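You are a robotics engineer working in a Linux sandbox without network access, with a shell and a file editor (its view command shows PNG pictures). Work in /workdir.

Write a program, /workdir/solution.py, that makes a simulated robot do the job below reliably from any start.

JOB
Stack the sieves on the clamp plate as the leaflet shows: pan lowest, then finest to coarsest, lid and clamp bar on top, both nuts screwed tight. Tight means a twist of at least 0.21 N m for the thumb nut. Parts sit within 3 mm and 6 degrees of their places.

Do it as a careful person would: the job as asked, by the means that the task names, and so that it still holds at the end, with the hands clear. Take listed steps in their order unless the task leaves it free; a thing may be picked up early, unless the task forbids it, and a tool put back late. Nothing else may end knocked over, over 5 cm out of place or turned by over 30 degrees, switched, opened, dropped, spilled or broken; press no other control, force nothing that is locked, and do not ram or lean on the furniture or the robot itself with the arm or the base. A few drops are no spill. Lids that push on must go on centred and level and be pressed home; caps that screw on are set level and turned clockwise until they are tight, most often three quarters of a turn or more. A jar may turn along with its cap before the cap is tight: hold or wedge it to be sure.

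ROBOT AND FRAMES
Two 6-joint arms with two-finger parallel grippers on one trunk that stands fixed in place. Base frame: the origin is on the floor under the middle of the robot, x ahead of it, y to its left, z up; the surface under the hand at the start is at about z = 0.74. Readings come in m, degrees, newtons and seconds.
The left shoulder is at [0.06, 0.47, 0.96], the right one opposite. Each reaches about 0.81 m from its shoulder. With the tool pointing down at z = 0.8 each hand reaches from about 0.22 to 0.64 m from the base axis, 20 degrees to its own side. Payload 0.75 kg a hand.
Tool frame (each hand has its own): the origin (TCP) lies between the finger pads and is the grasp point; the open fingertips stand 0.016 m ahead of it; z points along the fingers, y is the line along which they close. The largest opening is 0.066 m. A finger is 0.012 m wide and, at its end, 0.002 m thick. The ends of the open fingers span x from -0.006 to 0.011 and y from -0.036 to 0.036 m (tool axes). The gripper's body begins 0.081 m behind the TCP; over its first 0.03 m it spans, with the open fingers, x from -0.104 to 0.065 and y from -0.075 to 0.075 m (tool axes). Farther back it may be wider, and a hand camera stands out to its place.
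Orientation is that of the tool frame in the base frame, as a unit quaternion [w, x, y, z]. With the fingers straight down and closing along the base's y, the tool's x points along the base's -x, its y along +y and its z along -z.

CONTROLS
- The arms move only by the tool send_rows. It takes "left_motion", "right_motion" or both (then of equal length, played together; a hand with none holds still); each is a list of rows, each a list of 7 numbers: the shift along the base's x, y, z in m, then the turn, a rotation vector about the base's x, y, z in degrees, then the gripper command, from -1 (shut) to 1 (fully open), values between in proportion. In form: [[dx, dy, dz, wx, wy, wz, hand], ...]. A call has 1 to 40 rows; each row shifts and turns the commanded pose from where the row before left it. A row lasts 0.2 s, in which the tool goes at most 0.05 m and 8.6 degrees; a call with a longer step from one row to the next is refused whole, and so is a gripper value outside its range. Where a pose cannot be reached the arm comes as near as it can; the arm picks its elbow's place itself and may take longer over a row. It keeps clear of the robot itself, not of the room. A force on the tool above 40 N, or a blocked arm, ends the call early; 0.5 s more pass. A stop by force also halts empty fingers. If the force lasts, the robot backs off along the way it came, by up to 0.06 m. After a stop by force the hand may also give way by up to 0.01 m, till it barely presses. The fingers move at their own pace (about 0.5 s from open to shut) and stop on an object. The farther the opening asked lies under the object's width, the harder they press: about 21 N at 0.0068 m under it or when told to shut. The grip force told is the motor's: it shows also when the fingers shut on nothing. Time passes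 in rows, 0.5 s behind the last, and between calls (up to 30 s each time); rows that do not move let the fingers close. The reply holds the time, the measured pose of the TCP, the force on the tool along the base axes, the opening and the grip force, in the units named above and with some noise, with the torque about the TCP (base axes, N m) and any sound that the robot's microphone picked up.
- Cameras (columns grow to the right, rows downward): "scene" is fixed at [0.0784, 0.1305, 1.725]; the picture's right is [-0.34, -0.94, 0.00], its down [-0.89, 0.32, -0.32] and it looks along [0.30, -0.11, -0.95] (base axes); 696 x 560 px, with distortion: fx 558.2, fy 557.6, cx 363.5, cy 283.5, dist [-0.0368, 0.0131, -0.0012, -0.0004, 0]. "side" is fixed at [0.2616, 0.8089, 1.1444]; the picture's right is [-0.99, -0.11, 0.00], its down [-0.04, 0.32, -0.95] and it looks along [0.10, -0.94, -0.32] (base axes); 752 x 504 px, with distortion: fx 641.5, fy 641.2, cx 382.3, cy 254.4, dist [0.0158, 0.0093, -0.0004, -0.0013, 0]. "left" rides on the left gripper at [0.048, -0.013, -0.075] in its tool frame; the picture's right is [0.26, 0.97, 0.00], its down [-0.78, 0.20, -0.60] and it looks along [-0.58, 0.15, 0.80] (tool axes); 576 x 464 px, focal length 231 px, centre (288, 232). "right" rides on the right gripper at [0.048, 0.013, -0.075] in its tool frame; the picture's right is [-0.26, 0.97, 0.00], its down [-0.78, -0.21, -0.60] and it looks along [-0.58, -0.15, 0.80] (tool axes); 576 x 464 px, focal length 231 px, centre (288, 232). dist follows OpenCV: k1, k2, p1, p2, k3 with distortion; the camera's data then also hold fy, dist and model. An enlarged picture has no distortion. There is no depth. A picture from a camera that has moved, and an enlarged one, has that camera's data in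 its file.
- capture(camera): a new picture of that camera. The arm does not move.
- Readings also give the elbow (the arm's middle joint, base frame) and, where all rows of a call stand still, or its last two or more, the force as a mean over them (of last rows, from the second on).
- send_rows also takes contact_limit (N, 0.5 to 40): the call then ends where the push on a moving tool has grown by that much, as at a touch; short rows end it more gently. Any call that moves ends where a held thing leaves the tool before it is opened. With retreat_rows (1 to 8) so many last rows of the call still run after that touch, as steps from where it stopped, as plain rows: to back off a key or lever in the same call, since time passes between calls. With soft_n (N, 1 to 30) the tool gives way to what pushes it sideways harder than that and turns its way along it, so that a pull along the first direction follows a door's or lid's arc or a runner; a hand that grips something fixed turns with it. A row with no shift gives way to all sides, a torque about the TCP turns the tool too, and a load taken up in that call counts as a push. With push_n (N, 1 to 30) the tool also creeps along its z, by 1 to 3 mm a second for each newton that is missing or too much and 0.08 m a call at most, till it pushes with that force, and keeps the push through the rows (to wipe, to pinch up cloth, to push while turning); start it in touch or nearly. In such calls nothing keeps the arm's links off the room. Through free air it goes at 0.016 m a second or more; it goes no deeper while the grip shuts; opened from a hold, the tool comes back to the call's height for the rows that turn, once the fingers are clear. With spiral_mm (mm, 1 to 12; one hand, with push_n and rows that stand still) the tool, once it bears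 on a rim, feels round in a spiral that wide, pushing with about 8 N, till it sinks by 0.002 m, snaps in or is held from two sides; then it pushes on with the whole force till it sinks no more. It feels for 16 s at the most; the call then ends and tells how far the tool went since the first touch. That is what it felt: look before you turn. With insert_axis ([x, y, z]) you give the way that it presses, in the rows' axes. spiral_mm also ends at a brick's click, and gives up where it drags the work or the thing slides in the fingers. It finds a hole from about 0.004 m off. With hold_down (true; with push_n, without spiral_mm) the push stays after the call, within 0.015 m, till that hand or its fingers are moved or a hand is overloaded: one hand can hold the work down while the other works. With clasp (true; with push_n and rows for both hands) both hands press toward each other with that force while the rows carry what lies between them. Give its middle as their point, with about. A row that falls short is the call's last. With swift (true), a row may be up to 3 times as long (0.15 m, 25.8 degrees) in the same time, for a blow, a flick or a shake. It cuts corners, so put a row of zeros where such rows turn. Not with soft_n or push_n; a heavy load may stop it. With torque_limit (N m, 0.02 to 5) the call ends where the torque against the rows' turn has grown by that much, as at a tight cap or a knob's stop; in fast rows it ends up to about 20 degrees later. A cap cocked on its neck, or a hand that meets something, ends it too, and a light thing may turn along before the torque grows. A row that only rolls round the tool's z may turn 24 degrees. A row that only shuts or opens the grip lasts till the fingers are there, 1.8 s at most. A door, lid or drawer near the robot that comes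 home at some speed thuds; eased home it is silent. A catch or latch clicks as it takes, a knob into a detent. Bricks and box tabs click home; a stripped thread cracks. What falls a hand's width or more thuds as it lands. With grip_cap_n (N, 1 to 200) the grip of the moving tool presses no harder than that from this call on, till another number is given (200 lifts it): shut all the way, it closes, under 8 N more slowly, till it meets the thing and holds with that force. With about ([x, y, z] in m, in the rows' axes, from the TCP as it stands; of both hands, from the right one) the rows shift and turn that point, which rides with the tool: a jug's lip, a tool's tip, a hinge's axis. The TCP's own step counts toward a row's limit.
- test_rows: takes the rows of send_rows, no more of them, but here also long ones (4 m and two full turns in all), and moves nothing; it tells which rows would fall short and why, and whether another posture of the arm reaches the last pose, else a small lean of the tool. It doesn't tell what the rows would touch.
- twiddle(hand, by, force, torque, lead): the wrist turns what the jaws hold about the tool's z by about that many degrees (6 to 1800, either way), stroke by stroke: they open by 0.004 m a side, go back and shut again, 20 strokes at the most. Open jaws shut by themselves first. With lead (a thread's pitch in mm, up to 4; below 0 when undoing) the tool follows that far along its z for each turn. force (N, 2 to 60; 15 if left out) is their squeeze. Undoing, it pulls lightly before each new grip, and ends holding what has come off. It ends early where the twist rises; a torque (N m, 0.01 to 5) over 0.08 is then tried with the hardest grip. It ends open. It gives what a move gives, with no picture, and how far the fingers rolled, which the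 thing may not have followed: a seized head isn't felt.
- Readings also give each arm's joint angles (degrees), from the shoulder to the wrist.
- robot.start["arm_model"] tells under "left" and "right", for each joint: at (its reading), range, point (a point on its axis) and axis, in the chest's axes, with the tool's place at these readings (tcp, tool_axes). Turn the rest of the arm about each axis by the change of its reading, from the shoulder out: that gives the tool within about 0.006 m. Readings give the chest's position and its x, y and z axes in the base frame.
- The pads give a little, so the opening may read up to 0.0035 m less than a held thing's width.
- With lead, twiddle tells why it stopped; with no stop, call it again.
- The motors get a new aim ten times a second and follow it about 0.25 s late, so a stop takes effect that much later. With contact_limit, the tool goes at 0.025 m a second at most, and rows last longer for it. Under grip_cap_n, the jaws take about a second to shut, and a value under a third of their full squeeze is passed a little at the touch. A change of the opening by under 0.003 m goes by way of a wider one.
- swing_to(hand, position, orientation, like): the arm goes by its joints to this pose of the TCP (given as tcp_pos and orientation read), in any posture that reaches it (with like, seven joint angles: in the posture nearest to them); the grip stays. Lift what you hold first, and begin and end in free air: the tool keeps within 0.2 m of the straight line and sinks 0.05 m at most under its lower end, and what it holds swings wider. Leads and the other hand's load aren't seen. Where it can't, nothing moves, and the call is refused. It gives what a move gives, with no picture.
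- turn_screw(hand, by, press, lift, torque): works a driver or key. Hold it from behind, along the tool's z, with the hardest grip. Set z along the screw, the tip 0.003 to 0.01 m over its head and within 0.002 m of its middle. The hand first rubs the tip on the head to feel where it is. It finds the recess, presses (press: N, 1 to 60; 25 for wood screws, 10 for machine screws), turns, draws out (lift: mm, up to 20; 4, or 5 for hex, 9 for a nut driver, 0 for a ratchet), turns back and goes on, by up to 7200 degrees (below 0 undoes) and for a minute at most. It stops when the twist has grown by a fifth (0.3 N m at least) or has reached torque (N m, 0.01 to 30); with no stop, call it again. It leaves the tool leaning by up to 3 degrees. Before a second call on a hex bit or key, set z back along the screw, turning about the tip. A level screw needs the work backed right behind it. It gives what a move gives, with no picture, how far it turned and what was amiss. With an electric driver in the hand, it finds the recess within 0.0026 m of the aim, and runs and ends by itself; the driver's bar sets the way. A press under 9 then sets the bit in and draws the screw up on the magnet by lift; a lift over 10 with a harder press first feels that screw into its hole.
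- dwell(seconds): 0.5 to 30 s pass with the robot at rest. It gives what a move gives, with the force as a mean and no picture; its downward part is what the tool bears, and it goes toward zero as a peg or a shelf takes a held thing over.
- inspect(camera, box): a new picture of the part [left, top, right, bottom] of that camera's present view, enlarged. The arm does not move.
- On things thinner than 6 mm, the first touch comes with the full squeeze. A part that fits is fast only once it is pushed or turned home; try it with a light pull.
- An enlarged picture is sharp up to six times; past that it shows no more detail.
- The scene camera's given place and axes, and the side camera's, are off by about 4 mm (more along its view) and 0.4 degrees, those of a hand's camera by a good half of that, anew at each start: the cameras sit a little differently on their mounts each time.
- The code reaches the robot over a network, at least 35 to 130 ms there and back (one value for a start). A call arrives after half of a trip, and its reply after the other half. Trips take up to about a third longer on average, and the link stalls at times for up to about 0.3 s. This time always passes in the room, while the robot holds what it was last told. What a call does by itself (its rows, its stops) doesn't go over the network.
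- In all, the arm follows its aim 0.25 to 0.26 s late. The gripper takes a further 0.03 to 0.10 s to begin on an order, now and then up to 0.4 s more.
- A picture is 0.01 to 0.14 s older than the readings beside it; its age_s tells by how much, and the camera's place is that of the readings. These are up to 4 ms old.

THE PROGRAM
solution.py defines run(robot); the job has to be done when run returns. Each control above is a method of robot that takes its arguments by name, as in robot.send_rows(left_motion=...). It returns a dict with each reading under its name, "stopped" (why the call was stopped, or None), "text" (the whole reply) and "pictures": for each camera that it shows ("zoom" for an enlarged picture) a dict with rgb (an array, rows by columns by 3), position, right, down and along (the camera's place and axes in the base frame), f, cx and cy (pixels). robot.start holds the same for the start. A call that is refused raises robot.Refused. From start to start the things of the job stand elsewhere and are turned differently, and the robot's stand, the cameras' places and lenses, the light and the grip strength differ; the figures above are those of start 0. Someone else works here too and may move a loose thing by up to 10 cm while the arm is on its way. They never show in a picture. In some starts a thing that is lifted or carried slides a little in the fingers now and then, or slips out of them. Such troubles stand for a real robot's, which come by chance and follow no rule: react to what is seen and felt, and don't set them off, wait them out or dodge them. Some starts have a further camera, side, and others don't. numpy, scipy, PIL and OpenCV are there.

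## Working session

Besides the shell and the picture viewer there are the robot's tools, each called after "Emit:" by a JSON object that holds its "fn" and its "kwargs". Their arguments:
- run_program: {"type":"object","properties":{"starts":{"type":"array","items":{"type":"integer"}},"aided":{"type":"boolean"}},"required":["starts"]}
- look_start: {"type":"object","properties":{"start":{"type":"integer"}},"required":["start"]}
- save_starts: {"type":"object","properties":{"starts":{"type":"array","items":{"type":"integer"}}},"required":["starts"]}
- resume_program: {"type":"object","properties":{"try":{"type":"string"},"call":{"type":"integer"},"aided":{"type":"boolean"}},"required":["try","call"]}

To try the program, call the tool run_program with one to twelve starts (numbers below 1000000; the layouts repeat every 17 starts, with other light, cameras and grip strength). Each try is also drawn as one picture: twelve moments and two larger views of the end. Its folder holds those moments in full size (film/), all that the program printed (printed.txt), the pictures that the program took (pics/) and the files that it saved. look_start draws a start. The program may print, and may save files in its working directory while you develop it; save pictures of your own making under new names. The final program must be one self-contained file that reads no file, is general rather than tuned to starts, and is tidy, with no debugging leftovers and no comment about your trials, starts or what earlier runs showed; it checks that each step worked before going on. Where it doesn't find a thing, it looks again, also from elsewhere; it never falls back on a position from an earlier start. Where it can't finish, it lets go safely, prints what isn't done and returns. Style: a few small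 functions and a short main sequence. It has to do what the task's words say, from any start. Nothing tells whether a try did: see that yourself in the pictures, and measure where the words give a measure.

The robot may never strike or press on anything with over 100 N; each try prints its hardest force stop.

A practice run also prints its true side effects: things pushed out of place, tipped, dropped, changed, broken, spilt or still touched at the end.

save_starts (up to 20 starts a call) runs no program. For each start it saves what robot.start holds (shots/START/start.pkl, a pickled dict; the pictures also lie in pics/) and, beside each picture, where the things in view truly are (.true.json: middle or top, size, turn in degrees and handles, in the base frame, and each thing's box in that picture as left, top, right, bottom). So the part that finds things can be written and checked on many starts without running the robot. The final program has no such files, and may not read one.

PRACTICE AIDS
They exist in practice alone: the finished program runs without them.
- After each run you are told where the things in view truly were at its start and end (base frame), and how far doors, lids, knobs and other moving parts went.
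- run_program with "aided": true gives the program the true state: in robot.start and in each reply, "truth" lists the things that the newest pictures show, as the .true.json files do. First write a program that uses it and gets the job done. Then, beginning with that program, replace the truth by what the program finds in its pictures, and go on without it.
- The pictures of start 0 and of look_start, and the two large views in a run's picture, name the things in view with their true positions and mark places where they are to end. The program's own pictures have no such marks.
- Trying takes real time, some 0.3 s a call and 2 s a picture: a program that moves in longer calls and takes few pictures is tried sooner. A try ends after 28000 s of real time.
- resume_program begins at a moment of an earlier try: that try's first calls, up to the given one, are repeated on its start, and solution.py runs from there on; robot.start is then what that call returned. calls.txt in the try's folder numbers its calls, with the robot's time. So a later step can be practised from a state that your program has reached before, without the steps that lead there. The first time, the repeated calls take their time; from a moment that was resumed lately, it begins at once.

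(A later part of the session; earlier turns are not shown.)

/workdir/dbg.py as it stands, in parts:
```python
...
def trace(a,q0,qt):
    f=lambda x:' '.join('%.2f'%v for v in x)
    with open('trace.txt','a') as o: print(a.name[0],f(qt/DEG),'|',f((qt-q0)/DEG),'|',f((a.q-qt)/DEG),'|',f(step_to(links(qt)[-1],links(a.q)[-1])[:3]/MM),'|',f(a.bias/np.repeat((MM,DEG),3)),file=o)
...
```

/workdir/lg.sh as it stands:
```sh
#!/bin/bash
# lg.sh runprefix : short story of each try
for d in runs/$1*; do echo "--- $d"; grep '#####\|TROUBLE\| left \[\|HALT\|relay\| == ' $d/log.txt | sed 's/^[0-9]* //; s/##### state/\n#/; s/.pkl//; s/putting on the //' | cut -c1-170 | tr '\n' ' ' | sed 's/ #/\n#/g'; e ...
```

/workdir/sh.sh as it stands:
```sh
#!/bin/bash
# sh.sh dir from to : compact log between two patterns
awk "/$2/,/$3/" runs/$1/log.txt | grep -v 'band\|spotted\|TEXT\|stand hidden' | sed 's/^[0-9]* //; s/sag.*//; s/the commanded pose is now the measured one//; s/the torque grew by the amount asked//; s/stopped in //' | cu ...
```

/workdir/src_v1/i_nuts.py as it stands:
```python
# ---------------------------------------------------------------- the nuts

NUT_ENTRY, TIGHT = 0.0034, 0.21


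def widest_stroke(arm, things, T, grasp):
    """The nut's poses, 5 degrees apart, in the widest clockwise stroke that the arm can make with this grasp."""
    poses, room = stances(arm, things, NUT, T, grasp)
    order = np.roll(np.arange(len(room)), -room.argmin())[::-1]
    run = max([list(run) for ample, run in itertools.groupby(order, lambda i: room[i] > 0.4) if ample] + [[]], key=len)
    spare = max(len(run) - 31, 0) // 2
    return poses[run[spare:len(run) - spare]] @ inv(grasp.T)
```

```bash
cd /workdir; cat src/g_plan.py src/h_handle.py
```

```text
# ---------------------------------------------------------------- getting about

def exits(arm, bench, T):
    """Straight ways out from T: up, and also toward the shoulder, out from between the rods or to the arm's side."""
    home = (arm.shoulder - T)[:3, 3] * (1, 1, 0)
    ways = home / norm(home), -bench.stand[:3, 0], arm.side * bench.stand[:3, 1]
    sideways = [0 * UP] + [far * way for way in ways for far in (0.06, 0.11, 0.16)]
    return [line(T, pose(p=aside + lift * UP) @ T, 0.4) for aside in sideways for lift in (0, 0.02, 0.05, 0.1, 0.18)]


def route(arm, bench, start, target, gap):
    """The shortest of some ways that keep the hand and its load this far from everything, as three legs."""
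    things, clutter = bench.obstacles(arm.part), (BOARD, shift(z=SIEVE_HEIGHT) @ bench.board)

    def clearance(path, *more):
        return arm.clearance(path, things + list(more), max(arm.width, arm.opening), loaded=True).min()

    def ways_out(T):
        least = min(gap, clearance(T) - 1.5 * MM)
        return [way for way in exits(arm, bench, T) if arm.leeway(way).min() > min(arm.leeway(T) - DEG, 0)
                and clearance(way) > least and clearance(way[-1], clutter) > gap]

    def length(pair):
        return norm(np.diff([T[:3, 3] for T in (start, pair[0][-1], pair[1][-1], target)], axis=0), axis=1) @ (1.1, 1, 1.1)

    for out, back in sorted(itertools.product(ways_out(start), ways_out(target)), key=length):
        a, b = arm.joints(out[-1]), arm.joints(back[-1])
        arc = arm.tool(np.linspace(a, b, int(np.abs((b - a) / (1, 1, 1, 3, 2, 3)).max() / DEG) + 2))
        if clearance(arc, clutter) > gap:
            return [leg[::-3][::-1] for leg in (out, arc, np.r_[back[::-1], [target]])]
    return []


def go(arm, bench, target):
    """Takes a free way to target, if need be by way of the arm's parking place."""
    for gap, stops in itertools.product((0.014, 0.006), ([target], [arm.parking, target])):
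        routes = [route(arm, bench, A, B, gap) for A, B in zip([arm.tool()] + stops, stops)]
        if all(routes):
            break
    else:
        raise Trouble(f"the {arm.name} arm finds no free way")
    for leg in itertools.chain(*routes):
        if (np.abs(step_to(arm.tool(), leg[-1])) > np.repeat((4 * MM, 2 * DEG), 3)).any():
            arm.follow(leg)


def park(bench, but=None):
    """Takes the hands out of each other's way and out of the scene camera's view."""
    for arm in bench.arms:
        if arm is not but and norm((arm.tool() - arm.parking)[:3, 3]) > 0.05:
            go(arm, bench, arm.parking)


def travel(arm, bench, target):
    park(bench, but=arm)
    go(arm, bench, target)


# ---------------------------------------------------------------- learning where the hands truly are

def stand_screens(arm, bench, T):
    """What may hide the stand from a hand's camera with the tool at T."""
    return bench.things(arm.part)[1:] + ([(arm.part.shape, T @ arm.hold)] if arm.part else [])


def vagueness(arm, bench, view, T):
    """How unsure the tool's place stays after a picture like this one, taken of the stand with the tool at T."""
    camera = T @ arm.mount
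    _, normal, J = Edges(view, inv(camera), [(STAND, bench.stand)], stand_screens(arm, bench, T)).project(inv(camera))
    J = np.einsum("ni,nij->nj", normal, J) @ into_camera(camera, T[:3, 3])
    return np.sqrt(np.trace(inv(J.T @ J + inv(spread(3, 0.3)))[:3, :3]))


def sight(arm, bench, view):
    """Learns from the stand in a hand's picture where that hand truly is. False if the stand is amiss in it."""
    J, screens = arm.error_effect(arm.q), stand_screens(arm, bench, arm.tool())
    cov = 2 * J @ arm.error_cov @ J.T + 12 * J[:, 12:] @ SAG @ J[:, 12:].T
    found = fit(view, inv(view.T), cov, [(STAND, bench.stand)], screens)
    before = arm.tool()  #DBG
    if found.score > 0.35:
        arm.learn(found)
    show(view, found.T, [(STAND, bench.stand)], screens, f"sight {found.score:.2f} {mmdeg(step_to(before, arm.tool()))} vague {vagueness(arm, bench, view, arm.tool()) / MM:.2f} sag {mmdeg(arm.sag)}")  #DBG
    return found.score > 0.35


def take_bearings(arm, bench):
    """Sights the stand from where the hand is or, if too much of it is hidden there, from close by."""
    view, here = arm.picture(), arm.tool()
    if vagueness(arm, bench, view, here) > 1.1 * MM:
        poses = np.array([shift(*by) @ here for by in itertools.product((-0.03, 0, 0.03), (-0.03, 0, 0.03), (0.005, 0.03))])
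        gaps = arm.clearance(poses, bench.obstacles(arm.part), arm.width, loaded=True)
        poses = poses[(arm.leeway(poses) > 3 * DEG) & (gaps > 0.014)]
        go(arm, bench, min([here, *poses], key=lambda T: vagueness(arm, bench, view, T)))
        view = arm.picture()
    if vagueness(arm, bench, view, arm.tool()) < 1.6 * MM and not sight(arm, bench, view):
        raise Trouble("the clamp plate isn't where it was")
    go(arm, bench, here)


def find_mount(arm, view):
    """Fits the open fingers, which tells where the hand's camera truly sits."""
    fingers = Shape([], [], list(both_fingers(FINGER_EDGES, arm.width).reshape(-1, 2, 3)), [])
    view.blocked[:], view.maps = 0, {}
    return fit(view, inv(arm.given_mount), spread(3, 0.05), [(fingers, np.eye(4))])


def lookouts(arm, bench):
    """Poses, well clear of everything, from which the hand's camera has the plate and the rods in view."""
    rng, middle = np.random.default_rng(0), bench.stand[:3, 3]
    heading = bearing(middle - arm.shoulder[:3, 3])
    poses = np.array([hand_at(middle + rng.uniform((-0.2, 0, 0.09), (-0.04, 0.2, 0.26)) * (1, arm.side, 1),
                              heading + rng.uniform(-0.9, 0.9), rng.uniform(0.1, 0.9)) for _ in range(1500)])
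    poses = poses[(arm.leeway(poses) > 8 * DEG) & (arm.clearance(poses, bench.obstacles(), WIDEST) > 0.05)]
    marks = apply(bench.stand, list(itertools.product((-0.04, 0.04), (-ROD_Y, ROD_Y), (0, 0.02, 0.1))))
    view = arm.picture()
    seen = np.array([view.shows(apply(inv(T @ arm.mount), marks), 25).mean() for T in poses])
    return poses[np.argsort(-seen, kind="stable")[:60]]


def calibrate(arm, bench):
    """Looks at the stand from those poses where the hand's true pose is least known."""
    poses, mounts = list(lookouts(arm, bench)), []
    for count in range(18):
        doubts = [np.linalg.det(J @ arm.error_cov @ J.T + spread(0.5, 0.1))
                  for J in (arm.error_effect(arm.joints(T)) for T in poses)]
        travel(arm, bench, poses.pop(np.argmax(doubts) if arm.sightings else 0))
        view = arm.picture()
        sight(arm, bench, view)
        mounts.append(find_mount(arm, view))
        log("mount", round(mounts[-1].score, 2), mmdeg(step_to(arm.given_mount, inv(mounts[-1].T))))  #DBG
        arm.mount = inv(max(mounts, key=lambda found: found.merit).T)
        if count == 4:
            del arm.sightings[:-3]  # The first fits began from rough guesses.
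        if len(arm.sightings) >= 8:
            return
    raise Trouble(f"the {arm.name} hand's camera doesn't find the plate")


def search(bench, part):
    """Looks with the hands' cameras, from several places, for a part that the scene camera didn't show."""
    for arm in bench.arms:
        for T in [arm.parking, *lookouts(arm, bench)[::15]]:
            travel(arm, bench, T)
            spot_parts(bench, arm.picture, [other for other in bench.parts if other.T is None])
            if part.T is not None:
                return
    raise Trouble(f"the {part.name} can't be found")
# ---------------------------------------------------------------- choosing how to take hold

HOVER = 0.026


@dataclass
class Grasp:
    """The tool's pose in a part's frame, and the opening to come and go with."""
    T: np.ndarray
    opening: float


def grasps(shape):
    """Sieves are wider than the hand opens and are pinched by their wall; the lid is taken by its knob."""
    for lean in np.arange(10, 61, 5) * DEG:
        if shape.hollow:
            for y in (RIM - WALL / 2, WALL / 2 - RIM):
                yield Grasp(hand_at((0.005 * np.tan(lean), y, SIEVE_HEIGHT - 0.0105 * np.cos(lean)), 0, lean), 0.016)
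        for z, width in {LID: [(0.018, 0.018)], BAR: [(0.003, 0.036), (0.007, 0.036)], NUT: [(0.011, 0.03)]}.get(shape, ()):
            yield Grasp(turn("z", np.pi / 2) @ hand_at((0.002 * np.sin(lean), 0, z), 0, lean), width + 0.015)


def present_grasp(arm):
    return Grasp(inv(arm.hold), next(grasps(arm.part.shape)).opening)


def stances(arm, bench, part, T, grasp):
    """The tool's poses round the part at T, and the room that the joints and the hand have at each: 1 is ample."""
    poses = T @ turn("z", np.arange(0, 360, 180 if part.shape is BAR else 5) * DEG) @ grasp.T
    room = np.minimum(arm.leeway(poses), arm.leeway(shift(z=HOVER) @ poses)) / (10 * DEG)
    for lift in (0.004, HOVER):
        gaps = arm.clearance(shift(z=lift) @ poses[room > 0], bench.obstacles(part), grasp.opening)
        room[room > 0] = np.minimum(room[room > 0], gaps / 0.008)
    return poses, np.minimum(room, 1)


def best_stance(arm, bench, part, T, grasp, like=None):
    """The merit of the easiest of these poses, which is below zero if there is none, and that pose."""
    poses, room = stances(arm, bench, part, T, grasp)
    q = arm.joints(poses)
    if like is None:
        strain = np.abs(q) @ (0, 0, 0, 0.1, 0, 0.08) + np.maximum(STEADY_ELBOW - q[:, 2], 0)
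    else:
        strain = norm(q - arm.joints(like), axis=1)
    return best(zip(np.where(room > 0.1, 1 + room - np.tanh(strain), -1), poses))


def stance(arm, bench, part, T, grasp, like=None):
    merit, T = best_stance(arm, bench, part, T, grasp, like)
    if merit < 0:
        raise Trouble(f"the {arm.name} hand has no room with the {part.name}")
    return T


def best_grasp(bench, part, *places):
    """The merit of the arm and the grasp that serve best for the part at all these places, and those two."""
    return best((min(best_stance(arm, bench, part, T, grasp)[0] for T in places) - 0.3 * grasp.T[2, 2], arm, grasp)
                for arm in bench.arms for grasp in grasps(part.shape))


def free_spots(bench, part, near):
    """Places on the board with room for the part, the nearest to a point first."""
    things = [(BAR_RESTS, bench.board)] + bench.things(part)
    spots = [bench.board @ shift(x, y) for x in np.linspace(-0.11, 0.1, 12) for y in np.linspace(-0.26, 0.26, 27)]
    spots = [T for T in spots if distance(apply(T, hull(part.shape)), things).min() > 0.014]
    return [bench.board @ BAR_HOME] * (part.shape is BAR) + sorted(spots, key=lambda T: norm(T[:3, 3] - near))


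# ---------------------------------------------------------------- picking and placing

def look_at(arm, bench, part, doubt):
    view = arm.close_up(part.shape, part.T)
    score, part.T = locate(view, part.shape, part.T, doubt, bench.things(part))
    if score < 0.35:
        part.T, part.placed = None, False
        raise Trouble(f"the {part.name} isn't where it was")
    return view


def check_band(bench, part, view):
    colours = band_colours(view, part.T)
    other = max(bench.parts, key=lambda other: colours.get(other.name, -1))
    if colours and other is not part:
        part.T, other.T = (None, other.T) if other.placed else (other.T, part.T)
        raise Trouble(f"this is the {other.name}, not the {part.name}")


def check_hold(arm):
    """Finds how the part lies in the fingers; it may have swung about the pads."""
    view = arm.close_up(arm.part.shape, arm.tool() @ arm.hold)
    for swing in (0, -20, 20, -40, 40) if arm.holds() else ():
        guess = arm.tool() @ pose(p=TIPS) @ turn("y", swing * DEG) @ pose(p=-TIPS) @ arm.hold
        score, T = locate(view, arm.part.shape, guess, (3, 5))
        if score > 0.4:
            arm.hold = inv(arm.tool()) @ T
            return
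    raise Trouble(f"the {arm.part.name} isn't in the fingers as it should be")


def release(arm):
    grasp, arm.part.T, arm.part = present_grasp(arm), arm.tool() @ arm.hold, None
    arm.grip(grasp.opening)
    arm.move(shift(z=HOVER) @ arm.tool())


def lift(arm):
    """Lifts the held part a little, and lets go of it if it is stuck."""
    part, T = arm.part, shift(z=HOVER) @ arm.tool()
    with contextlib.suppress(Trouble):
        arm.move(T, free=False)
    if arm.holds() and (T - arm.tool())[2, 3] > 0.7 * HOVER:
        release(arm)
        raise Trouble(f"the {part.name} is stuck")


def pick(arm, bench, part, grasp):
    arm.opening = grasp.opening
    T = stance(arm, bench, part, part.T, grasp)
    travel(arm, bench, shift(z=0.05) @ T @ shift(z=-0.01))
    view = look_at(arm, bench, part, (6, 6))
    if part.shape.hollow:
        check_band(bench, part, view)
    T = stance(arm, bench, part, part.T, grasp, like=T)
    arm.move(pose(p=HOVER * part.T[:3, 2]) @ T)
    look_at(arm, bench, part, (3, 3))
    T = stance(arm, bench, part, part.T, grasp, like=T)
    arm.settle(pose(p=0.7 * HOVER * part.T[:3, 2]) @ T, within=2 * MM)
    arm.settle(T, within=0.9 * MM)
    log("at grasp", mmdeg(step_to(T, arm.tool())))  #DBG
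    arm.grip(0)
    log("shut", mmdeg(step_to(T, arm.tool())), arm.width, arm.reply[arm.name + "_finger_force"])  #DBG
    arm.part, arm.hold = part, inv(arm.tool()) @ part.T
    lift(arm)
    check_hold(arm)


def lower(arm, spot, depth):
    """Lowers the held part gently, going down only while it is centred. Tells whether it has sunk into its seat."""
    point, push, heights = arm.hold[:3, 3], np.zeros(3), [np.inf] * 4
    for _ in range(18 + int(depth / (3 * MM))):
        off = apply(arm.tool(), point) - spot
        log("down", mmdeg(off))  #DBG
        if off[2] < MM or heights[-2] - 0.5 * MM < off[2] < min(0.55 * depth, 4 * MM):
            return True
        if np.ptp(heights[-4:] + [off[2]]) < 0.7 * MM:
            break
        heights.append(off[2])
        centred = norm(off[:2]) < 1.3 * MM or off[2] < depth - MM
        aim = spot + (off[2] - 3 * MM * centred) * UP
        arm.nudge(point, aim + push, free=False)
        push = np.clip(push + 0.4 * (aim - apply(arm.tool(), point)), -3 * MM, 3 * MM) * (1, 1, centred)
    return False


def set_down(arm, bench, spots):
    """Leaves the held part at the first of these spots that the arm reaches with it."""
    for spot in spots:
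        merit, T = best_stance(arm, bench, arm.part, spot, present_grasp(arm))
        if merit > 0:
            travel(arm, bench, shift(z=HOVER) @ T)
            arm.move(shift(z=0.012) @ T)
            lower(arm, spot[:3, 3], 0.009)
            return release(arm)
    raise Trouble(f"there is no place to set the {arm.part.name} down")


def seat(arm, bench):
    """Brings the held part into its seat. Where it catches on the rim, tries again a little to the side."""
    part, T = arm.part, None
    for aside in np.array([(0, 0), (0, -1.4), (0, 1.4), (-1.4, 0), (1.4, 0)]) * MM:
        T = stance(arm, bench, part, bench.stand @ part.seat, present_grasp(arm), like=T)
        goal = T @ arm.hold
        travel(arm, bench, shift(z=part.depth + 0.016) @ T)
        part.T = goal
        if part.shape is not BAR:
            take_bearings(arm, bench)
        check_hold(arm)
        spot = shift(*aside) @ goal
        arm.settle(shift(z=part.depth + 0.005) @ spot @ inv(arm.hold), MM, arm.hold[:3, 3])
        log("above", mmdeg(step_to(spot, arm.tool() @ arm.hold)))  #DBG
        if lower(arm, spot[:3, 3], part.depth):
            return
        stalled(arm, bench)  #DBG
        lift(arm)
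    raise Trouble(f"the {part.name} doesn't go into its seat")


def fetch(bench, part):
    """Picks the part up so that it can be seated; if no hand can do both, one brings it nearer first."""
    if part.T is None:
        search(bench, part)
    goal = bench.stand @ part.seat
    merit, arm, grasp = best_grasp(bench, part, part.T, goal)
    log("==", part.name, round(merit, 2), arm.name, round(180 - tilt(grasp.T) / DEG))  #DBG
    if merit < 1.3:
        ways = [(min(best_grasp(bench, part, spot, T)[0] for T in (part.T, goal)), spot)
                for spot in free_spots(bench, part, bench.trunk[:3, 3])[:36:3]]
        better, spot = best(ways + [(merit + 0.2, None)])
        log("relay", better, spot)  #DBG
        if spot is not None and better > 0:
            _, arm, grasp = best_grasp(bench, part, part.T, spot)
            pick(arm, bench, part, grasp)
            set_down(arm, bench, free_spots(bench, part, spot[:3, 3]))
            merit, arm, grasp = best_grasp(bench, part, part.T, goal)
    if merit < 0:
        raise Trouble(f"no hand can bring the {part.name} to its seat")
    if part.shape is BAR:  # Once it is held, the bar hides the rods.
        arm.opening = WIDEST
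        travel(arm, bench, shift(z=part.depth + 0.016) @ stance(arm, bench, part, goal, grasp))
        take_bearings(arm, bench)
    pick(arm, bench, part, grasp)
    return arm


def sits(bench, part):
    """Whether the part, as last seen, is in its seat. A nut may be farther down its rod."""
    off = (part.T - bench.stand @ part.seat)[:3, 3]
    log("left", mmdeg(off), round(tilt(part.T) / DEG, 1))  #DBG
    return norm(off[:2]) < 3.5 * MM and -0.01 < off[2] < 2.5 * MM and tilt(part.T) < (3.5 if part.shape.hollow else 6) * DEG


def place(bench, part):
    """Puts a part on the stand and sees that it sits there. A nut gets its first turn."""
    arm = fetch(bench, part)
    seat(arm, bench)
    if part.shape is NUT:
        start_thread(arm, bench)
    release(arm)
    look_at(arm, bench, part, (2, 3))
    part.placed = sits(bench, part)
    if not part.placed:
        raise Trouble(f"the {part.name} doesn't sit properly")
```

```bash
cd /workdir; cat src/i_nuts.py src/j_main.py
```

```text
# ---------------------------------------------------------------- the nuts

TWISTS = (0.22, 0.28, 0.34)  # The first of these is tight; the others add a margin where the grip allows it.
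LIGHT_GRIP, NUT_OPENING = 9, 0.042


def widest_stroke(arm, bench, nut, grasp):
    """The tool's poses in the nut's frame, 5 degrees apart, in the widest easy clockwise stroke round it."""
    T = level(bench.stand @ nut.seat, bench.stand[2, 3] + NUT_SEAT + 0.002)
    poses, room = stances(arm, bench, nut, T, grasp)
    order = np.roll(np.arange(len(room)), -room.argmin())[::-1]
    runs = [list(run) for ample, run in itertools.groupby(order, lambda i: room[i] > 0.3) if ample]
    stroke = poses[max(runs, key=len, default=[])]
    while len(stroke) > 27 or len(stroke) > 16 and arm.leeway(stroke[[0, -1]]).min() < 14 * DEG:
        stroke = stroke[1:] if arm.leeway(stroke[0]) < arm.leeway(stroke[-1]) else stroke[:-1]
    return pose(p=-T[:3, 3]) @ stroke


def start_thread(arm, bench):
    """Turns the nut that the hand has set on its rod as far as the arm easily can, pressing lightly."""
    T = level(arm.tool() @ arm.hold, (bench.stand @ arm.part.seat)[2, 3] - 2 * MM)
    path = T @ turn("z", -np.arange(5, 95, 5) * DEG) @ inv(arm.hold)
    easy = (arm.leeway(path) > 6 * DEG) & (arm.clearance(path, bench.obstacles(arm.part), NUT_OPENING) > 0)
    count = max(np.cumprod(easy).sum(), 1)
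    log("start thread", count * 5)  #DBG
    arm.part.gap = ROD_TOP - NUT_ENTRY - NUT_SEAT - PITCH * count / 72
    arm.follow(path[:count], free=False)


def reach_nut(bench, nut):
    """Brings the open hand that turns this nut best round it. Gives that arm and its stroke."""
    strokes = [(arm, widest_stroke(arm, bench, nut, grasp)) for arm in bench.arms for grasp in grasps(NUT)]
    _, arm, stroke = best((len(s) and len(s) - 40 * s[0, 2, 2], arm, s) for arm, s in strokes)
    log("stroke", arm.name, len(stroke), len(stroke) and 180 - tilt(stroke[0]) / DEG)  #DBG
    if len(stroke) < 4:
        raise Trouble(f"no hand has room to turn the {nut.name}")
    arm.opening = NUT_OPENING
    travel(arm, bench, pose(p=nut.T[:3, 3] + HOVER * UP) @ stroke[len(stroke) // 2])
    take_bearings(arm, bench)
    look_at(arm, bench, nut, (3, 2))
    arm.settle(pose(p=nut.T[:3, 3]) @ stroke[len(stroke) // 2], within=2 * MM)
    return arm, stroke


def nut_gap(arm, bench, nut):
    """How far above its place on the level bar the hand's camera shows the nut."""
    look_at(arm, bench, nut, (2, 2))
    log("gap", mmdeg(nut.T[:3, 3] - apply(bench.stand, (0, nut.seat[1, 3], NUT_SEAT))), "counted %.1f" % (nut.gap / MM))  #DBG
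    return nut.T[2, 3] - bench.stand[2, 3] - NUT_SEAT


def turn_nut(arm, nut, stroke, force, twist):
    """One stroke: back round the nut, grip, turn and let go. Tells whether the nut withstood the twist."""
    path = pose(p=nut.T[:3, 3]) @ stroke
    here = norm(path[:, :3, :3] - arm.tool()[:3, :3], axis=(1, 2)).argmin()
    arm.follow(path[:here + 1:3][::-1])
    arm.trim(path[0], 2.5 * MM)
    try:
        arm.grip(0, force)
        if arm.width < 1.7 * NUT_RADIUS:
            raise Trouble(f"the {nut.name} isn't between the fingers")
        arm.follow(path[:0:-3][::-1] if force == LIGHT_GRIP else path[1:], free=False, torque_limit=twist)
        return False
    except Trouble as stop:
        if not any(word in str(stop) for word in ("torque", "left the tool")):
            raise
        return "torque" in str(stop)
    finally:
        arm.grip(NUT_OPENING)


def run_down(bench, nut):
    """Spins a nut down till it is a millimetre above the bar, and no farther: alone it would tip the bar.

    The turns tell its height best; the camera tells if it stays behind them.
    """
    arm, stroke = reach_nut(bench, nut)
    lead, misjudged = PITCH * (len(stroke) - 1) / 72, nut_gap(arm, bench, nut) - nut.gap
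    for _ in range(9):
        strokes = round(min(nut.gap - MM, 1.7 * MM) / lead)
        if strokes < 1:
            return
        for _ in range(strokes):
            turn_nut(arm, nut, stroke, LIGHT_GRIP, TWISTS[0])
            nut.T, nut.gap = shift(z=-lead) @ nut.T, nut.gap - lead
        nut.gap = max(nut.gap, nut_gap(arm, bench, nut) - misjudged - MM)
    nut.placed = nut.gap < 5 * MM
    raise Trouble(f"the {nut.name} doesn't run down its rod")


def tighten(bench, nut, twists):
    """Turns a nut in short, firm strokes against ever higher twists."""
    arm, stroke = reach_nut(bench, nut)
    if "PARTIAL" in globals(): return turn_nut(arm, nut, stroke, LIGHT_GRIP, TWISTS[0]), nut_gap(arm, bench, nut)  #DBG
    stroke, withstood = stroke[max(len(stroke) // 2 - 6, 0):][:12], 0
    for twist in twists:
        log("twist", twist)  #DBG
        if not any(turn_nut(arm, nut, stroke, 200, twist) for _ in range(180 // len(stroke))):
            break
        withstood = twist
    if abs(nut_gap(arm, bench, nut)) > 4 * MM or not withstood:
        raise Trouble(f"the {nut.name} isn't tight on the bar")
# ---------------------------------------------------------------- the job

def get_ready(bench):
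    """Clears the scene camera's view, finds the things and learns where the hands truly are."""
    if bench.board is None:
        for arm in bench.arms:
            arm.move(arm.parking, pace=1.5)
        survey(bench)
    for arm in bench.arms:
        calibrate(arm, bench)


def clear_hands(bench):
    """Sets down what a hand still holds, and takes both hands away."""
    for arm in bench.arms:
        if arm.part and arm.holds():
            lift(arm)
            set_down(arm, bench, free_spots(bench, arm.part, arm.tool()[:3, 3]))
        elif arm.part:
            arm.part = None
    park(bench)


def attempt(bench, step, *args):
    """Does a step; where it goes wrong, clears the hands, looks at everything anew and tries again."""
    for tries in range(6):
        if tries > 2: break  #DBG
        try:
            if tries and bench.board is not None:
                clear_hands(bench)
                survey(bench)
            return step(bench, *args)
        except (Trouble, bench.robot.Refused) as trouble:
            print("Setback:", trouble)
            log("TROUBLE", trouble, tb())  #DBG
    raise Trouble("too many setbacks")


def put_on(bench, part):
    if not part.placed:
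        place(bench, part)
    if "PARTIAL" in globals(): return  #DBG
    if part.shape is NUT:
        run_down(bench, part)


def run(robot):
    robot = Spy(robot)  #DBG
    bench = Bench(robot)
    bench = resumed(robot, bench)  #DBG
    steps = [("finding the kit", get_ready)]
    steps += [(f"putting on the {part.name}", put_on, part) for part in bench.parts]
    first, second = bench.parts[-2:]
    steps += [(f"snugging the {second.name}", tighten, second, TWISTS[:1])]
    if "PARTIAL" in globals(): steps.pop()  #DBG
    steps += [(f"tightening the {nut.name}", tighten, nut, TWISTS) for nut in (first, second)]
    steps = steps[-bench.__dict__.get("left", 99):]  #DBG
    try:
        while steps:
            save(bench, len(steps), steps[0][0])  #DBG
            attempt(bench, *steps[0][1:])
            steps.pop(0)
    except Trouble:
        print("Not done:", ", ".join(step[0] for step in steps))
    with contextlib.suppress(Trouble):
        if bench.board is not None:
            attempt(bench, clear_hands)
    final(bench)  #DBG
```

```bash
cd /workdir; ./lg.sh 039_start38; ./lg.sh 039_start32; grep -h 'TEXT' runs/039_*/log.txt | sed 's/^[0-9]* TEXT [0-9]* //' | sed 's/[0-9.-]\+/N/g' | sort | uniq -c | sort -rn | head -30
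```

```text
--- runs/039_start38

#0 finding the kit t= None 19:52:14 
#66 pan t= None 19:56:13 == pan 1.97 left 45 left [0.3 -0.2 -0.3] 0.5 
#102 finest sieve t= None 19:57:41 == finest sieve 2.01 right 40 left [-0.4 0.6 0.4] 0.5 
#144 fine sieve t= None 19:59:09 == fine sieve 1.26 right 35 relay 2.0066935966852455 [[ 1.    0.    0.    0.45] left [-0.4 0.3 0.4] 0.6 
#201 medium sieve t= None 20:01:17 == medium sieve 1.43 left 25 left [-1.7 -0.9 -0.5] 0.2 
#332 coarse sieve t= None 20:06:38 == coarse sieve 2.14 right 35 left [-0.4 -0.2 2.0] 0.4 
#379 coarsest sieve t= None 20:08:25 == coarsest sieve 2.09 left 35 left [1.1 -1.3 3.3] 8.1 TROUBLE the coarsest sieve doesn't sit properly attempt>put_on>place == coarsest sieve 2.21 right 40 left [-2.0 -0.8 1.8] 0.7 
#501 lid t= None 20:13:54 == lid 2.06 left 35 left [-0.1 -1.6 -0.6] 1.8 
#564 clamp bar t= None 20:16:34 == clamp bar 1.75 left 55 HALT the left arm fell short [28.6, 41.0, 0.0, 71.5, 88.2, 48.8, -105.9] [18.8, -9.3, -16.5] TROUBLE the left arm fell short attempt>put_on>place>seat>travel>go>follow>halt HALT the left arm fell short [28.8, 35.2, 0.0, 61.9, 82.1, 50.7, -92.7] [0.5, 0.7, -0.9] TROUBLE the left arm fell short attempt>clear_hands>lift>release>move>follow>halt == clamp bar -0.7 left 10 relay -0.5045576740963376 None TROUBLE no hand can bring the clamp bar to its seat attempt>put_on>place>fetch 
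#654 end t= None 20:20:10 
--- runs/039_start32

#0 finding the kit t= None 19:51:34 
#63 pan t= None 19:55:11 == pan 1.74 right 45 TROUBLE the pan isn't in the fingers as it should be attempt>put_on>place>fetch>pick>check_hold HALT stopped in row 1 (right hand): the held thing left the tool; the commanded pose is now the measured one [63.0, 53.6, 0.0, 63.5, 46.1, 42.6, -93.1] [-5.3, -11.5, 2.0] TROUBLE stopped in row 1 (right hand): the held thing left the tool; the commanded pose is now the measured one attempt>clear_hands>park>go>follow>send>halt == pan 1.68 right 50 TROUBLE the pan isn't in the fingers as it should be attempt>put_on>place>fetch>pick>check_hold HALT stopped in row 1 (right hand): the held thing left the tool; the commanded pose is now the measured one [62.1, 54.1, 0.0, 66.8, 58.7, 41.8, -105.2] [-3.5, -6.9, 0.7] TROUBLE stopped in row 1 (right hand): the held thing left the tool; the commanded pose is now the measured one attempt>clear_hands>park>go>follow>send>halt 
#123 end t= None 19:57:58 
      2 ['stopped in row N (right hand): the held thing left the tool; the commanded pose is now the measured one']
      1 ['left hand out of reach, approached as far as the arm can: row N (row N: the arm is stretched; short by N m and N degrees)']
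```

```bash
cd /workdir; ls runs | tail -50 | tr '\n' ' '; ls runs/039_start32 | head -30 | tr '\n' ' '; nproc; free -g; df -h /workdir | tail -1
```

```text
017_start0 018_start0 019_start0 020_start0 021_start0 022_start0 023_start0 024_start0 025_start0 026_start0 027_start10 027_start11 027_start12 027_start13 027_start14 027_start15 027_start4 027_start5 027_start6 027_start7 027_start8 027_start9 028_start0 029_start0 030_start0 031_start0 032_start0 033_start21 033_start29 034_start21 035_start4 036_start4 037_start23 037_start46 038_start19 038_start20 038_start30 038_start33 039_start18 039_start20 039_start24 039_start25 039_start26 039_start27 039_start28 039_start31 039_start32 039_start38 039_start40 039_start63 calls.txt d001.jpg d002.jpg d003.jpg d004.jpg d005.jpg d006.jpg d007.jpg d008.jpg d009.jpg d010.jpg d011.jpg d012.jpg d013.jpg d014.jpg d015.jpg d016.jpg d017.jpg d018.jpg d019.jpg d020.jpg d021.jpg d022.jpg d023.jpg d024.jpg d025.jpg d026.jpg d027.jpg d028.jpg d029.jpg 2
               total        used        free      shared  buff/cache   available
Mem:               3           0           3           0           0           3
Swap:              0           0           0
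/dev/vda        252G  3.8G   78G   5% /
```

```bash
cd /workdir; python3 - <<'P'
import numpy as np,glob
np.set_printoptions(suppress=True,linewidth=200,precision=1)
for d in sorted(glob.glob('runs/039_*')):
    for a in 'lr':
        B=np.array([[float(x) for x in l.split('|')[4].split()] for l in open(d+'/trace.txt') if l[0]==a])
        print(d[-8:],a,len(B),'min',B.min(0),'max',B.max(0),'last',B[-20:].mean(0))
P
grep -h -B3 -A3 'out of reach' runs/039_start38/log.txt | cut -c1-200
```

```text
_start18 l 75 min [-1.4 -3.9 -6.4 -1.  -2.6 -0.1] max [ 5.1  2.5 14.1  1.2  0.1  0.8] last [ 1.4 -0.4  8.1 -0.3 -1.1  0.5]
_start18 r 233 min [-1.6 -2.8 -2.8 -0.8 -1.8 -0.6] max [ 5.2  6.  16.4  1.7  0.4  0.5] last [-0.5 -0.2  8.1  0.4 -0.8  0.1]
_start20 l 190 min [-0.2 -6.3 -6.3 -1.4 -2.5 -0.1] max [ 7.3  2.  16.8  1.2  0.2  1. ] last [ 2.4  0.3  5.7 -0.2 -1.2  0.5]
_start20 r 130 min [-2.  -0.4 -4.2 -1.3 -2.3 -0.8] max [ 4.5  7.4 15.4  2.4  0.1  0.2] last [-0.7  2.7  9.4  0.1 -1.4 -0.4]
_start24 l 157 min [-1.7 -4.8 -6.5 -1.7 -2.6 -0.1] max [ 5.5  0.9 14.8  1.2  0.   1.1] last [ 0.  -1.3  7.9 -0.2 -1.4  0.5]
_start24 r 208 min [-1.9 -1.6 -3.7 -0.9 -1.8 -0.7] max [ 5.5  6.5 20.   1.5  0.3  0.1] last [ 0.3  0.2  8.6  0.3 -1.1 -0.3]
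_start25 l 126 min [-2.5 -6.  -4.1 -1.6 -2.3 -0.1] max [ 4.1  1.7 15.7  1.2  0.1  0.8] last [-0.2 -0.1 10.  -0.1 -1.2  0.4]
_start25 r 216 min [-2.5 -1.4 -3.9 -0.8 -2.3 -0.6] max [ 4.8  5.9 16.6  1.6  0.2  0.4] last [-0.4  1.   9.2  0.5 -1.1 -0.2]
_start26 l 124 min [-1.2 -9.4 -5.4 -1.  -2.4 -0.2] max [ 7.   1.3 18.8  1.1  0.2  0.9] last [ 0.9 -1.8  9.8 -0.4 -1.1  0.6]
_start26 r 211 min [-2.1 -1.7 -2.9 -0.7 -2.3 -0.8] max [ 4.6  6.9 15.4  2.   0.2  0.1] last [-0.2  1.   7.6  0.2 -0.9 -0.3]
_start27 l 111 min [-1.5 -5.2 -4.6 -1.4 -2.2 -0. ] max [ 5.7  1.6 19.8  1.3  0.2  0.9] last [ 1.1 -1.1  9.3 -0.3 -1.4  0.6]
_start27 r 208 min [-1.5 -2.9 -5.  -0.7 -2.5 -0.9] max [ 5.7  7.5 13.6  1.9  0.4  0.2] last [ 0.1 -0.8  6.5  0.3 -0.9 -0.3]
_start28 l 99 min [-1.2 -4.6 -5.2 -1.6 -2.2 -0.2] max [ 6.4  2.1 14.2  1.1  0.2  1. ] last [ 1.2 -1.   8.7 -0.2 -1.3  0.4]
_start28 r 216 min [-3.5 -1.9 -4.  -0.6 -2.  -0.7] max [ 4.9  4.4 13.2  1.8  0.4  0.2] last [-1.3  0.5  7.7  0.2 -1.1 -0.2]
_start31 l 154 min [-1.3 -5.1 -7.5 -1.6 -2.4 -0.1] max [ 5.6  2.6 15.6  1.1  0.   1.1] last [ 1.4  0.8  8.1 -0.5 -1.5  0.5]
_start31 r 148 min [-1.5 -1.3 -2.9 -0.7 -1.8 -0.3] max [ 6.1  6.7 17.8  1.8  0.2  0.3] last [-0.   0.3 10.   0.5 -0.8  0. ]
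_start32 l 16 min [-0.5 -4.5 -3.  -0.7 -1.8 -0.1] max [2.7 1.6 6.8 0.8 0.  0.8] last [ 0.7 -0.3  2.2 -0.2 -0.9  0.3]
_start32 r 36 min [ -2.   -7.2 -10.9  -0.9  -1.8  -0.8] max [ 4.2  6.4 10.9  1.9  0.5  0.1] last [ 2.7 -0.   4.3  0.8 -0.6 -0.3]
_start38 l 335 min [ -0.3  -9.8 -13.7  -2.4  -3.1  -0.7] max [10.6  0.3 20.   1.3  0.9  1.2] last [ 3.9 -3.5 15.3 -1.7 -1.2  1. ]
_start38 r 159 min [-3.9 -1.6 -3.  -1.  -2.2 -0.7] max [ 4.1  5.8 18.   1.3  0.3  0.1] last [ 0.5  1.3 13.3  0.6 -1.4 -0.4]
_start40 l 148 min [-2.9 -4.5 -5.8 -1.3 -2.3 -0.2] max [ 6.   3.3 17.5  1.3  0.2  1.1] last [ 0.9  1.2  7.4 -0.3 -1.   0.6]
_start40 r 249 min [-4.5 -1.9 -4.6 -0.8 -2.5 -0.8] max [ 5.2  7.9 18.9  1.3  0.3  0.2] last [-0.   1.1  7.4  0.2 -1.  -0.2]
_start63 l 43 min [-1.8 -5.  -6.9 -1.1 -2.1 -0.1] max [3.9 1.5 9.8 1.1 0.  1.1] last [ 2.6 -2.8  4.4 -0.2 -1.5  0.4]
_start63 r 263 min [-2.9 -2.  -2.9 -0.8 -1.9 -0.6] max [ 4.5  5.5 15.6  1.9  0.3  0.1] last [-1.2  2.2  8.2  0.5 -0.9 -0.1]
72 down [0.4 0.6 40.0]
72 down [1.0 0.6 46.6]
72 down [0.5 1.1 46.9]
72 TEXT 299 ['left hand out of reach, approached as far as the arm can: row 3 (row 3: the arm is stretched; short by 0.017 m and 1.0 degrees)']
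72 down [-1.8 3.4 33.8]
72 down [-4.6 1.7 16.4]
72 down [-2.6 0.1 6.7]
```

```bash
cd /workdir; ./sh.sh 039_start32 'state63' 'end' 60; sed -n '74,84p' runs/039_start32/calls.txt | cut -c1-250
```

```text
##### state63.pkl putting on the pan t= None 19:55:11;== pan 1.74 right 45
d043 0.61 [0.9 -3.2 6.4 0.6 -0.1 0.1] ERR sieve  [-4.9 4.3 0.1] tilt 10.5/11
d044 0.59 [-0.3 -0.1 0.2 -0.5 0.2 -0.1] ERR sieve  [-5.2 4.3 0.3] tilt 10.3/11;at grasp [-0.3 -0.6 -1.1 -0.1 0.0 0.1];shut [-0.4 -0.9 -1.0 -0.1 -0.1 0.5] 0.0032 33.1;TROUBLE the pan isn't in the fingers as it should be attempt>put_on>place>fetch>pick>check_hold;HALT row 1 (right hand): the held thing left the tool;  [63.0, 53.6, 0.0, 63.5, 46.1, 42.6, -93.1] [-5.3, -11.5, 2.0];TROUBLE row 1 (right hand): the held thing left the tool;  attempt>clear_hands>park>go>follow>send>halt;
74 181.2 s send_rows
75 182.9 s send_rows
76 183.0 s capture
77 184.0 s send_rows
78 186.2 s send_rows
79 193.0 s send_rows
80 194.2 s send_rows
81 194.3 s capture
82 194.6 s inspect
83 195.7 s capture
84 196.2 s inspect
```

```bash
cd /workdir; grep -v band runs/039_start32/log.txt | tail -32 | cut -c1-220; for d in runs/039_*; do grep -m1 -A8 '== pan' $d/log.txt | grep -m1 shut; done
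```

```text
56 d068 locate 0.55 [0.5 0.6 -0.5 -0.1 -0.1 -0.0] ERR sieve  [-4.1 4.5 -0.7] tilt 9.8/10
56 at grasp [-0.2 -1.0 0.2 1.3 -0.5 0.3]
56 shut [-0.3 -1.4 -0.3 1.1 -0.5 0.4] 0.0037 33.2
56 TROUBLE the pan isn't in the fingers as it should be attempt>put_on>place>fetch>pick>check_hold
56 TEXT 107 ['stopped in row 1 (right hand): the held thing left the tool; the commanded pose is now the measured one']
56 HALT stopped in row 1 (right hand): the held thing left the tool; the commanded pose is now the measured one [62.1, 54.1, 0.0, 66.8, 58.7, 41.8, -105.2] [-3.5, -6.9, 0.7]
56 TROUBLE stopped in row 1 (right hand): the held thing left the tool; the commanded pose is now the measured one attempt>clear_hands>park>go>follow>send>halt
57 d069 locate 0.79 [-0.0 0.1 -0.2 0.2 0.3 -0.0]
57 stand moved 0.10931577692511332
59 d070 locate 0.78 [-0.9 1.1 -1.6 -0.0 -0.1 -0.0] ERR fine s [-6.6 3.9 -1.6] tilt 0.1/0
60 d071 locate 0.76 [-1.5 2.4 -0.8 -0.1 0.4 -0.0] ERR coarse [-3.9 4.0 -0.8] tilt 0.4/0
61 d072 locate 0.78 [-0.4 2.6 0.2 -0.2 0.4 -0.0] ERR medium [-3.0 4.3 0.2] tilt 0.4/0
62 d073 locate 0.66 [-0.0 1.5 0.4 0.5 -3.0 -0.0] ERR sieve  [-4.4 5.4 -1.6] tilt 3.1/3
62 d074 locate 0.66 [-7.1 1.5 -0.1 0.7 9.9 0.1] ERR sieve  [-4.4 5.2 -1.3] tilt 3.1/3
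63 d075 locate 0.47 [5.4 -6.1 -5.9 -3.8 -4.5 0.0] ERR finest [-4.5 -5.5 -11.4] tilt 5.9/17
63 d076 locate 0.69 [0.8 -0.1 3.4 4.2 0.5 0.1] ERR finest [-7.7 1.9 -1.9] tilt 17.2/17
64 d077 locate 0.25 [2.1 2.4 -0.7 0.6 -0.9 0.0] ERR sieve  [-3.9 -5.4 1.3] tilt 1.0/0
65 d078 locate 0.23 [0.6 -1.1 0.3 0.7 -1.6 -0.0] ERR sieve  [-5.6 -8.9 2.3] tilt 1.7/0
65 d079 locate 0.78 [0.7 -0.4 -0.5 0.6 0.3 0.0] ERR sieve  [-2.9 3.1 -0.5] tilt 0.7/0
66 d080 locate 0.73 [-0.0 0.8 3.2 2.6 0.6 0.0] ERR coarse [-8.0 4.1 1.2] tilt 2.7/3
66 d081 locate 0.73 [-0.1 -6.4 2.4 -10.3 0.8 0.2] ERR coarse [-8.0 4.1 1.2] tilt 2.7/3
68 d082 locate 0.74 [-0.4 -0.0 -0.3 0.2 -0.1 -0.5] ERR clamp  [-5.1 4.2 -0.3] tilt 0.2/0
68 d083 locate 0.87 [0.1 0.1 -0.0 -0.2 1.7 0.0] ERR thumb  [-5.8 4.7 0.5] tilt 1.7/0
68 d084 locate 0.83 [-3.5 0.4 -0.3 1.1 14.2 0.2] ERR thumb  [-5.2 4.8 0.8] tilt 2.0/0
69 d085 locate 0.71 [-5.9 0.2 -0.2 1.5 24.7 0.6] ERR thumb  [-4.1 4.4 2.8] tilt 7.4/0
69 d086 locate 0.27 [-1.4 0.6 -0.8 0.8 4.6 0.8] ERR thumb  [-0.9 4.9 2.9] tilt 42.4/0
69 d087 locate 0.57 [-0.1 -0.7 -1.1 -0.0 -1.6 0.0] ERR thumb  [-7.9 3.3 -0.6] tilt 1.6/0
70 d088 locate 0.56 [-0.6 -5.1 -2.0 -14.8 0.4 0.0] ERR thumb  [-8.1 3.4 -0.8] tilt 1.2/0
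70 d089 locate 0.42 [-0.7 -5.6 0.3 -19.3 0.8 0.3] ERR thumb  [-8.1 5.5 3.2] tilt 12.7/0
70 d090 locate 0.32 [-1.2 -6.1 -0.2 -2.8 2.7 2.8] ERR thumb  [-8.1 4.4 3.3] tilt 44.3/0
70 spotted [('pan', [0.272, 0.173, 0.74]), ('finest sieve', [0.521, -0.304, 0.748]), ('fine sieve', [0.365, -0.131, 0.748]), ('medium sieve', [0.412, 0.281, 0.75]), ('coarse sieve', [0.321, -0.336, 0.743]), ('coarsest si
70 ##### state123.pkl end t= None 19:57:58
41 shut [-0.1 0.4 0.7 0.2 -0.0 -0.3] 0.0026 26.8
44 shut [-0.2 0.2 1.4 -0.1 -0.1 -0.1] 0.0023 33.2
42 shut [0.1 0.0 1.5 -0.3 -0.2 -0.1] 0.0024 33.3
38 shut [-0.7 0.5 0.4 0.6 -0.6 -0.3] 0.0028 23.9
41 shut [-0.0 -0.3 0.6 0.5 -0.1 -0.4] 0.0026 27.6
42 shut [0.1 0.2 -0.3 0.1 0.1 0.1] 0.0033 29.7
41 shut [0.8 0.5 1.5 0.2 -0.5 0.0] 0.0026 33.1
38 shut [-0.4 -0.9 -1.0 -0.1 -0.1 0.5] 0.0032 33.1
41 shut [0.9 -0.1 0.6 -0.2 -0.0 -0.0] 0.0028 33.6
38 shut [-1.2 0.0 -0.8 1.0 -0.3 -0.2] 0.003 32.9
38 shut [0.5 0.3 -0.8 0.1 -0.2 -0.3] 0.0033 33.0
```

```bash
cd /workdir; ls runs/039_start32/pics | tr '\n' ' ' | cut -c1-1500; cat mont.py; cat runs/039_start32/printed.txt | tail -30
```

```text
000_left.json 000_left.png 000_right.json 000_right.png 000_scene.json 000_scene.png 000_side.json 000_side.png 004_scene.json 004_scene.png 005_zoom.json 005_zoom.png 006_scene.json 006_scene.png 007_zoom.json 007_zoom.png 008_zoom.json 008_zoom.png 009_zoom.json 009_zoom.png 010_zoom.json 010_zoom.png 011_zoom.json 011_zoom.png 012_zoom.json 012_zoom.png 014_zoom.json 014_zoom.png 015_zoom.json 015_zoom.png 016_zoom.json 016_zoom.png 017_zoom.json 017_zoom.png 018_left.json 018_left.png 023_left.json 023_left.png 026_left.json 026_left.png 029_left.json 029_left.png 033_left.json 033_left.png 037_left.json 037_left.png 040_left.json 040_left.png 043_left.json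 043_left.png 046_left.json 046_left.png 049_left.json 049_left.png 052_left.json 052_left.png 053_right.json 053_right.png 059_right.json 059_right.png 062_right.json 062_right.png 065_right.json 065_right.png 068_right.json 068_right.png 071_right.json 071_right.png 074_right.json 074_right.png 076_right.json 076_right.png 079_right.json 079_right.png 081_right.json 081_right.png 085_right.json 085_right.png 089_right.json 089_right.png 091_right.json 091_right.png 100_right.json 100_right.png 106_scene.json 106_scene.png 107_zoom.json 107_zoom.png 108_scene.json 108_scene.png 109_zoom.json 109_zoom.png 110_zoom.json 110_zoom.png 111_zoom.json 111_zoom.png 112_zoom.json 112_zoom.png 113_zoom.json 113_zoom.png 114_zoom.json 114_zoom.png 115_zoom.json 115_zoom.png 116_zoom.json 116_zoom.png 118_zoom.json 118_zoom.png 11
import sys,cv2,numpy as np
# mont.py out cols width files...
out,cols,w=sys.argv[1],int(sys.argv[2]),int(sys.argv[3])
ims=[]
for f in sys.argv[4:]:
    im=cv2.imread(f); h=int(w*0.805)
    s=min(w/im.shape[1],h/im.shape[0]); im=cv2.resize(im,None,fx=s,fy=s,interpolation=cv2.INTER_AREA if s<1 else cv2.INTER_CUBIC)
    c=np.zeros((h,w,3),np.uint8); c[:im.shape[0],:im.shape[1]]=im[:h,:w]
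    cv2.putText(c,f.split('/')[-1][:-4],(4,14),0,0.45,(0,255,255),1); ims.append(c)
while len(ims)%cols: ims.append(ims[0]*0)
cv2.imwrite(out,np.vstack([np.hstack(ims[i:i+cols]) for i in range(0,len(ims),cols)]))
Setback: the pan isn't in the fingers as it should be
Setback: stopped in row 1 (right hand): the held thing left the tool; the commanded pose is now the measured one
Setback: the pan isn't in the fingers as it should be
Not done: putting on the pan, putting on the finest sieve, putting on the fine sieve, putting on the medium sieve, putting on the coarse sieve, putting on the coarsest sieve, putting on the lid, putting on the clamp bar, putting on the left nut, putting on the right nut, tightening the left nut, tightening the right nut
Setback: stopped in row 1 (right hand): the held thing left the tool; the commanded pose is now the measured one
```

```bash
cd /workdir/runs/039_start32; python3 ../../mont.py /workdir/v/m.jpg 3 620 pics/004_scene.png pics/091_right.png pics/100_right.png pics/106_scene.png $(ls pics/*_right.png | tail -2)
```

```text
(no output)
```

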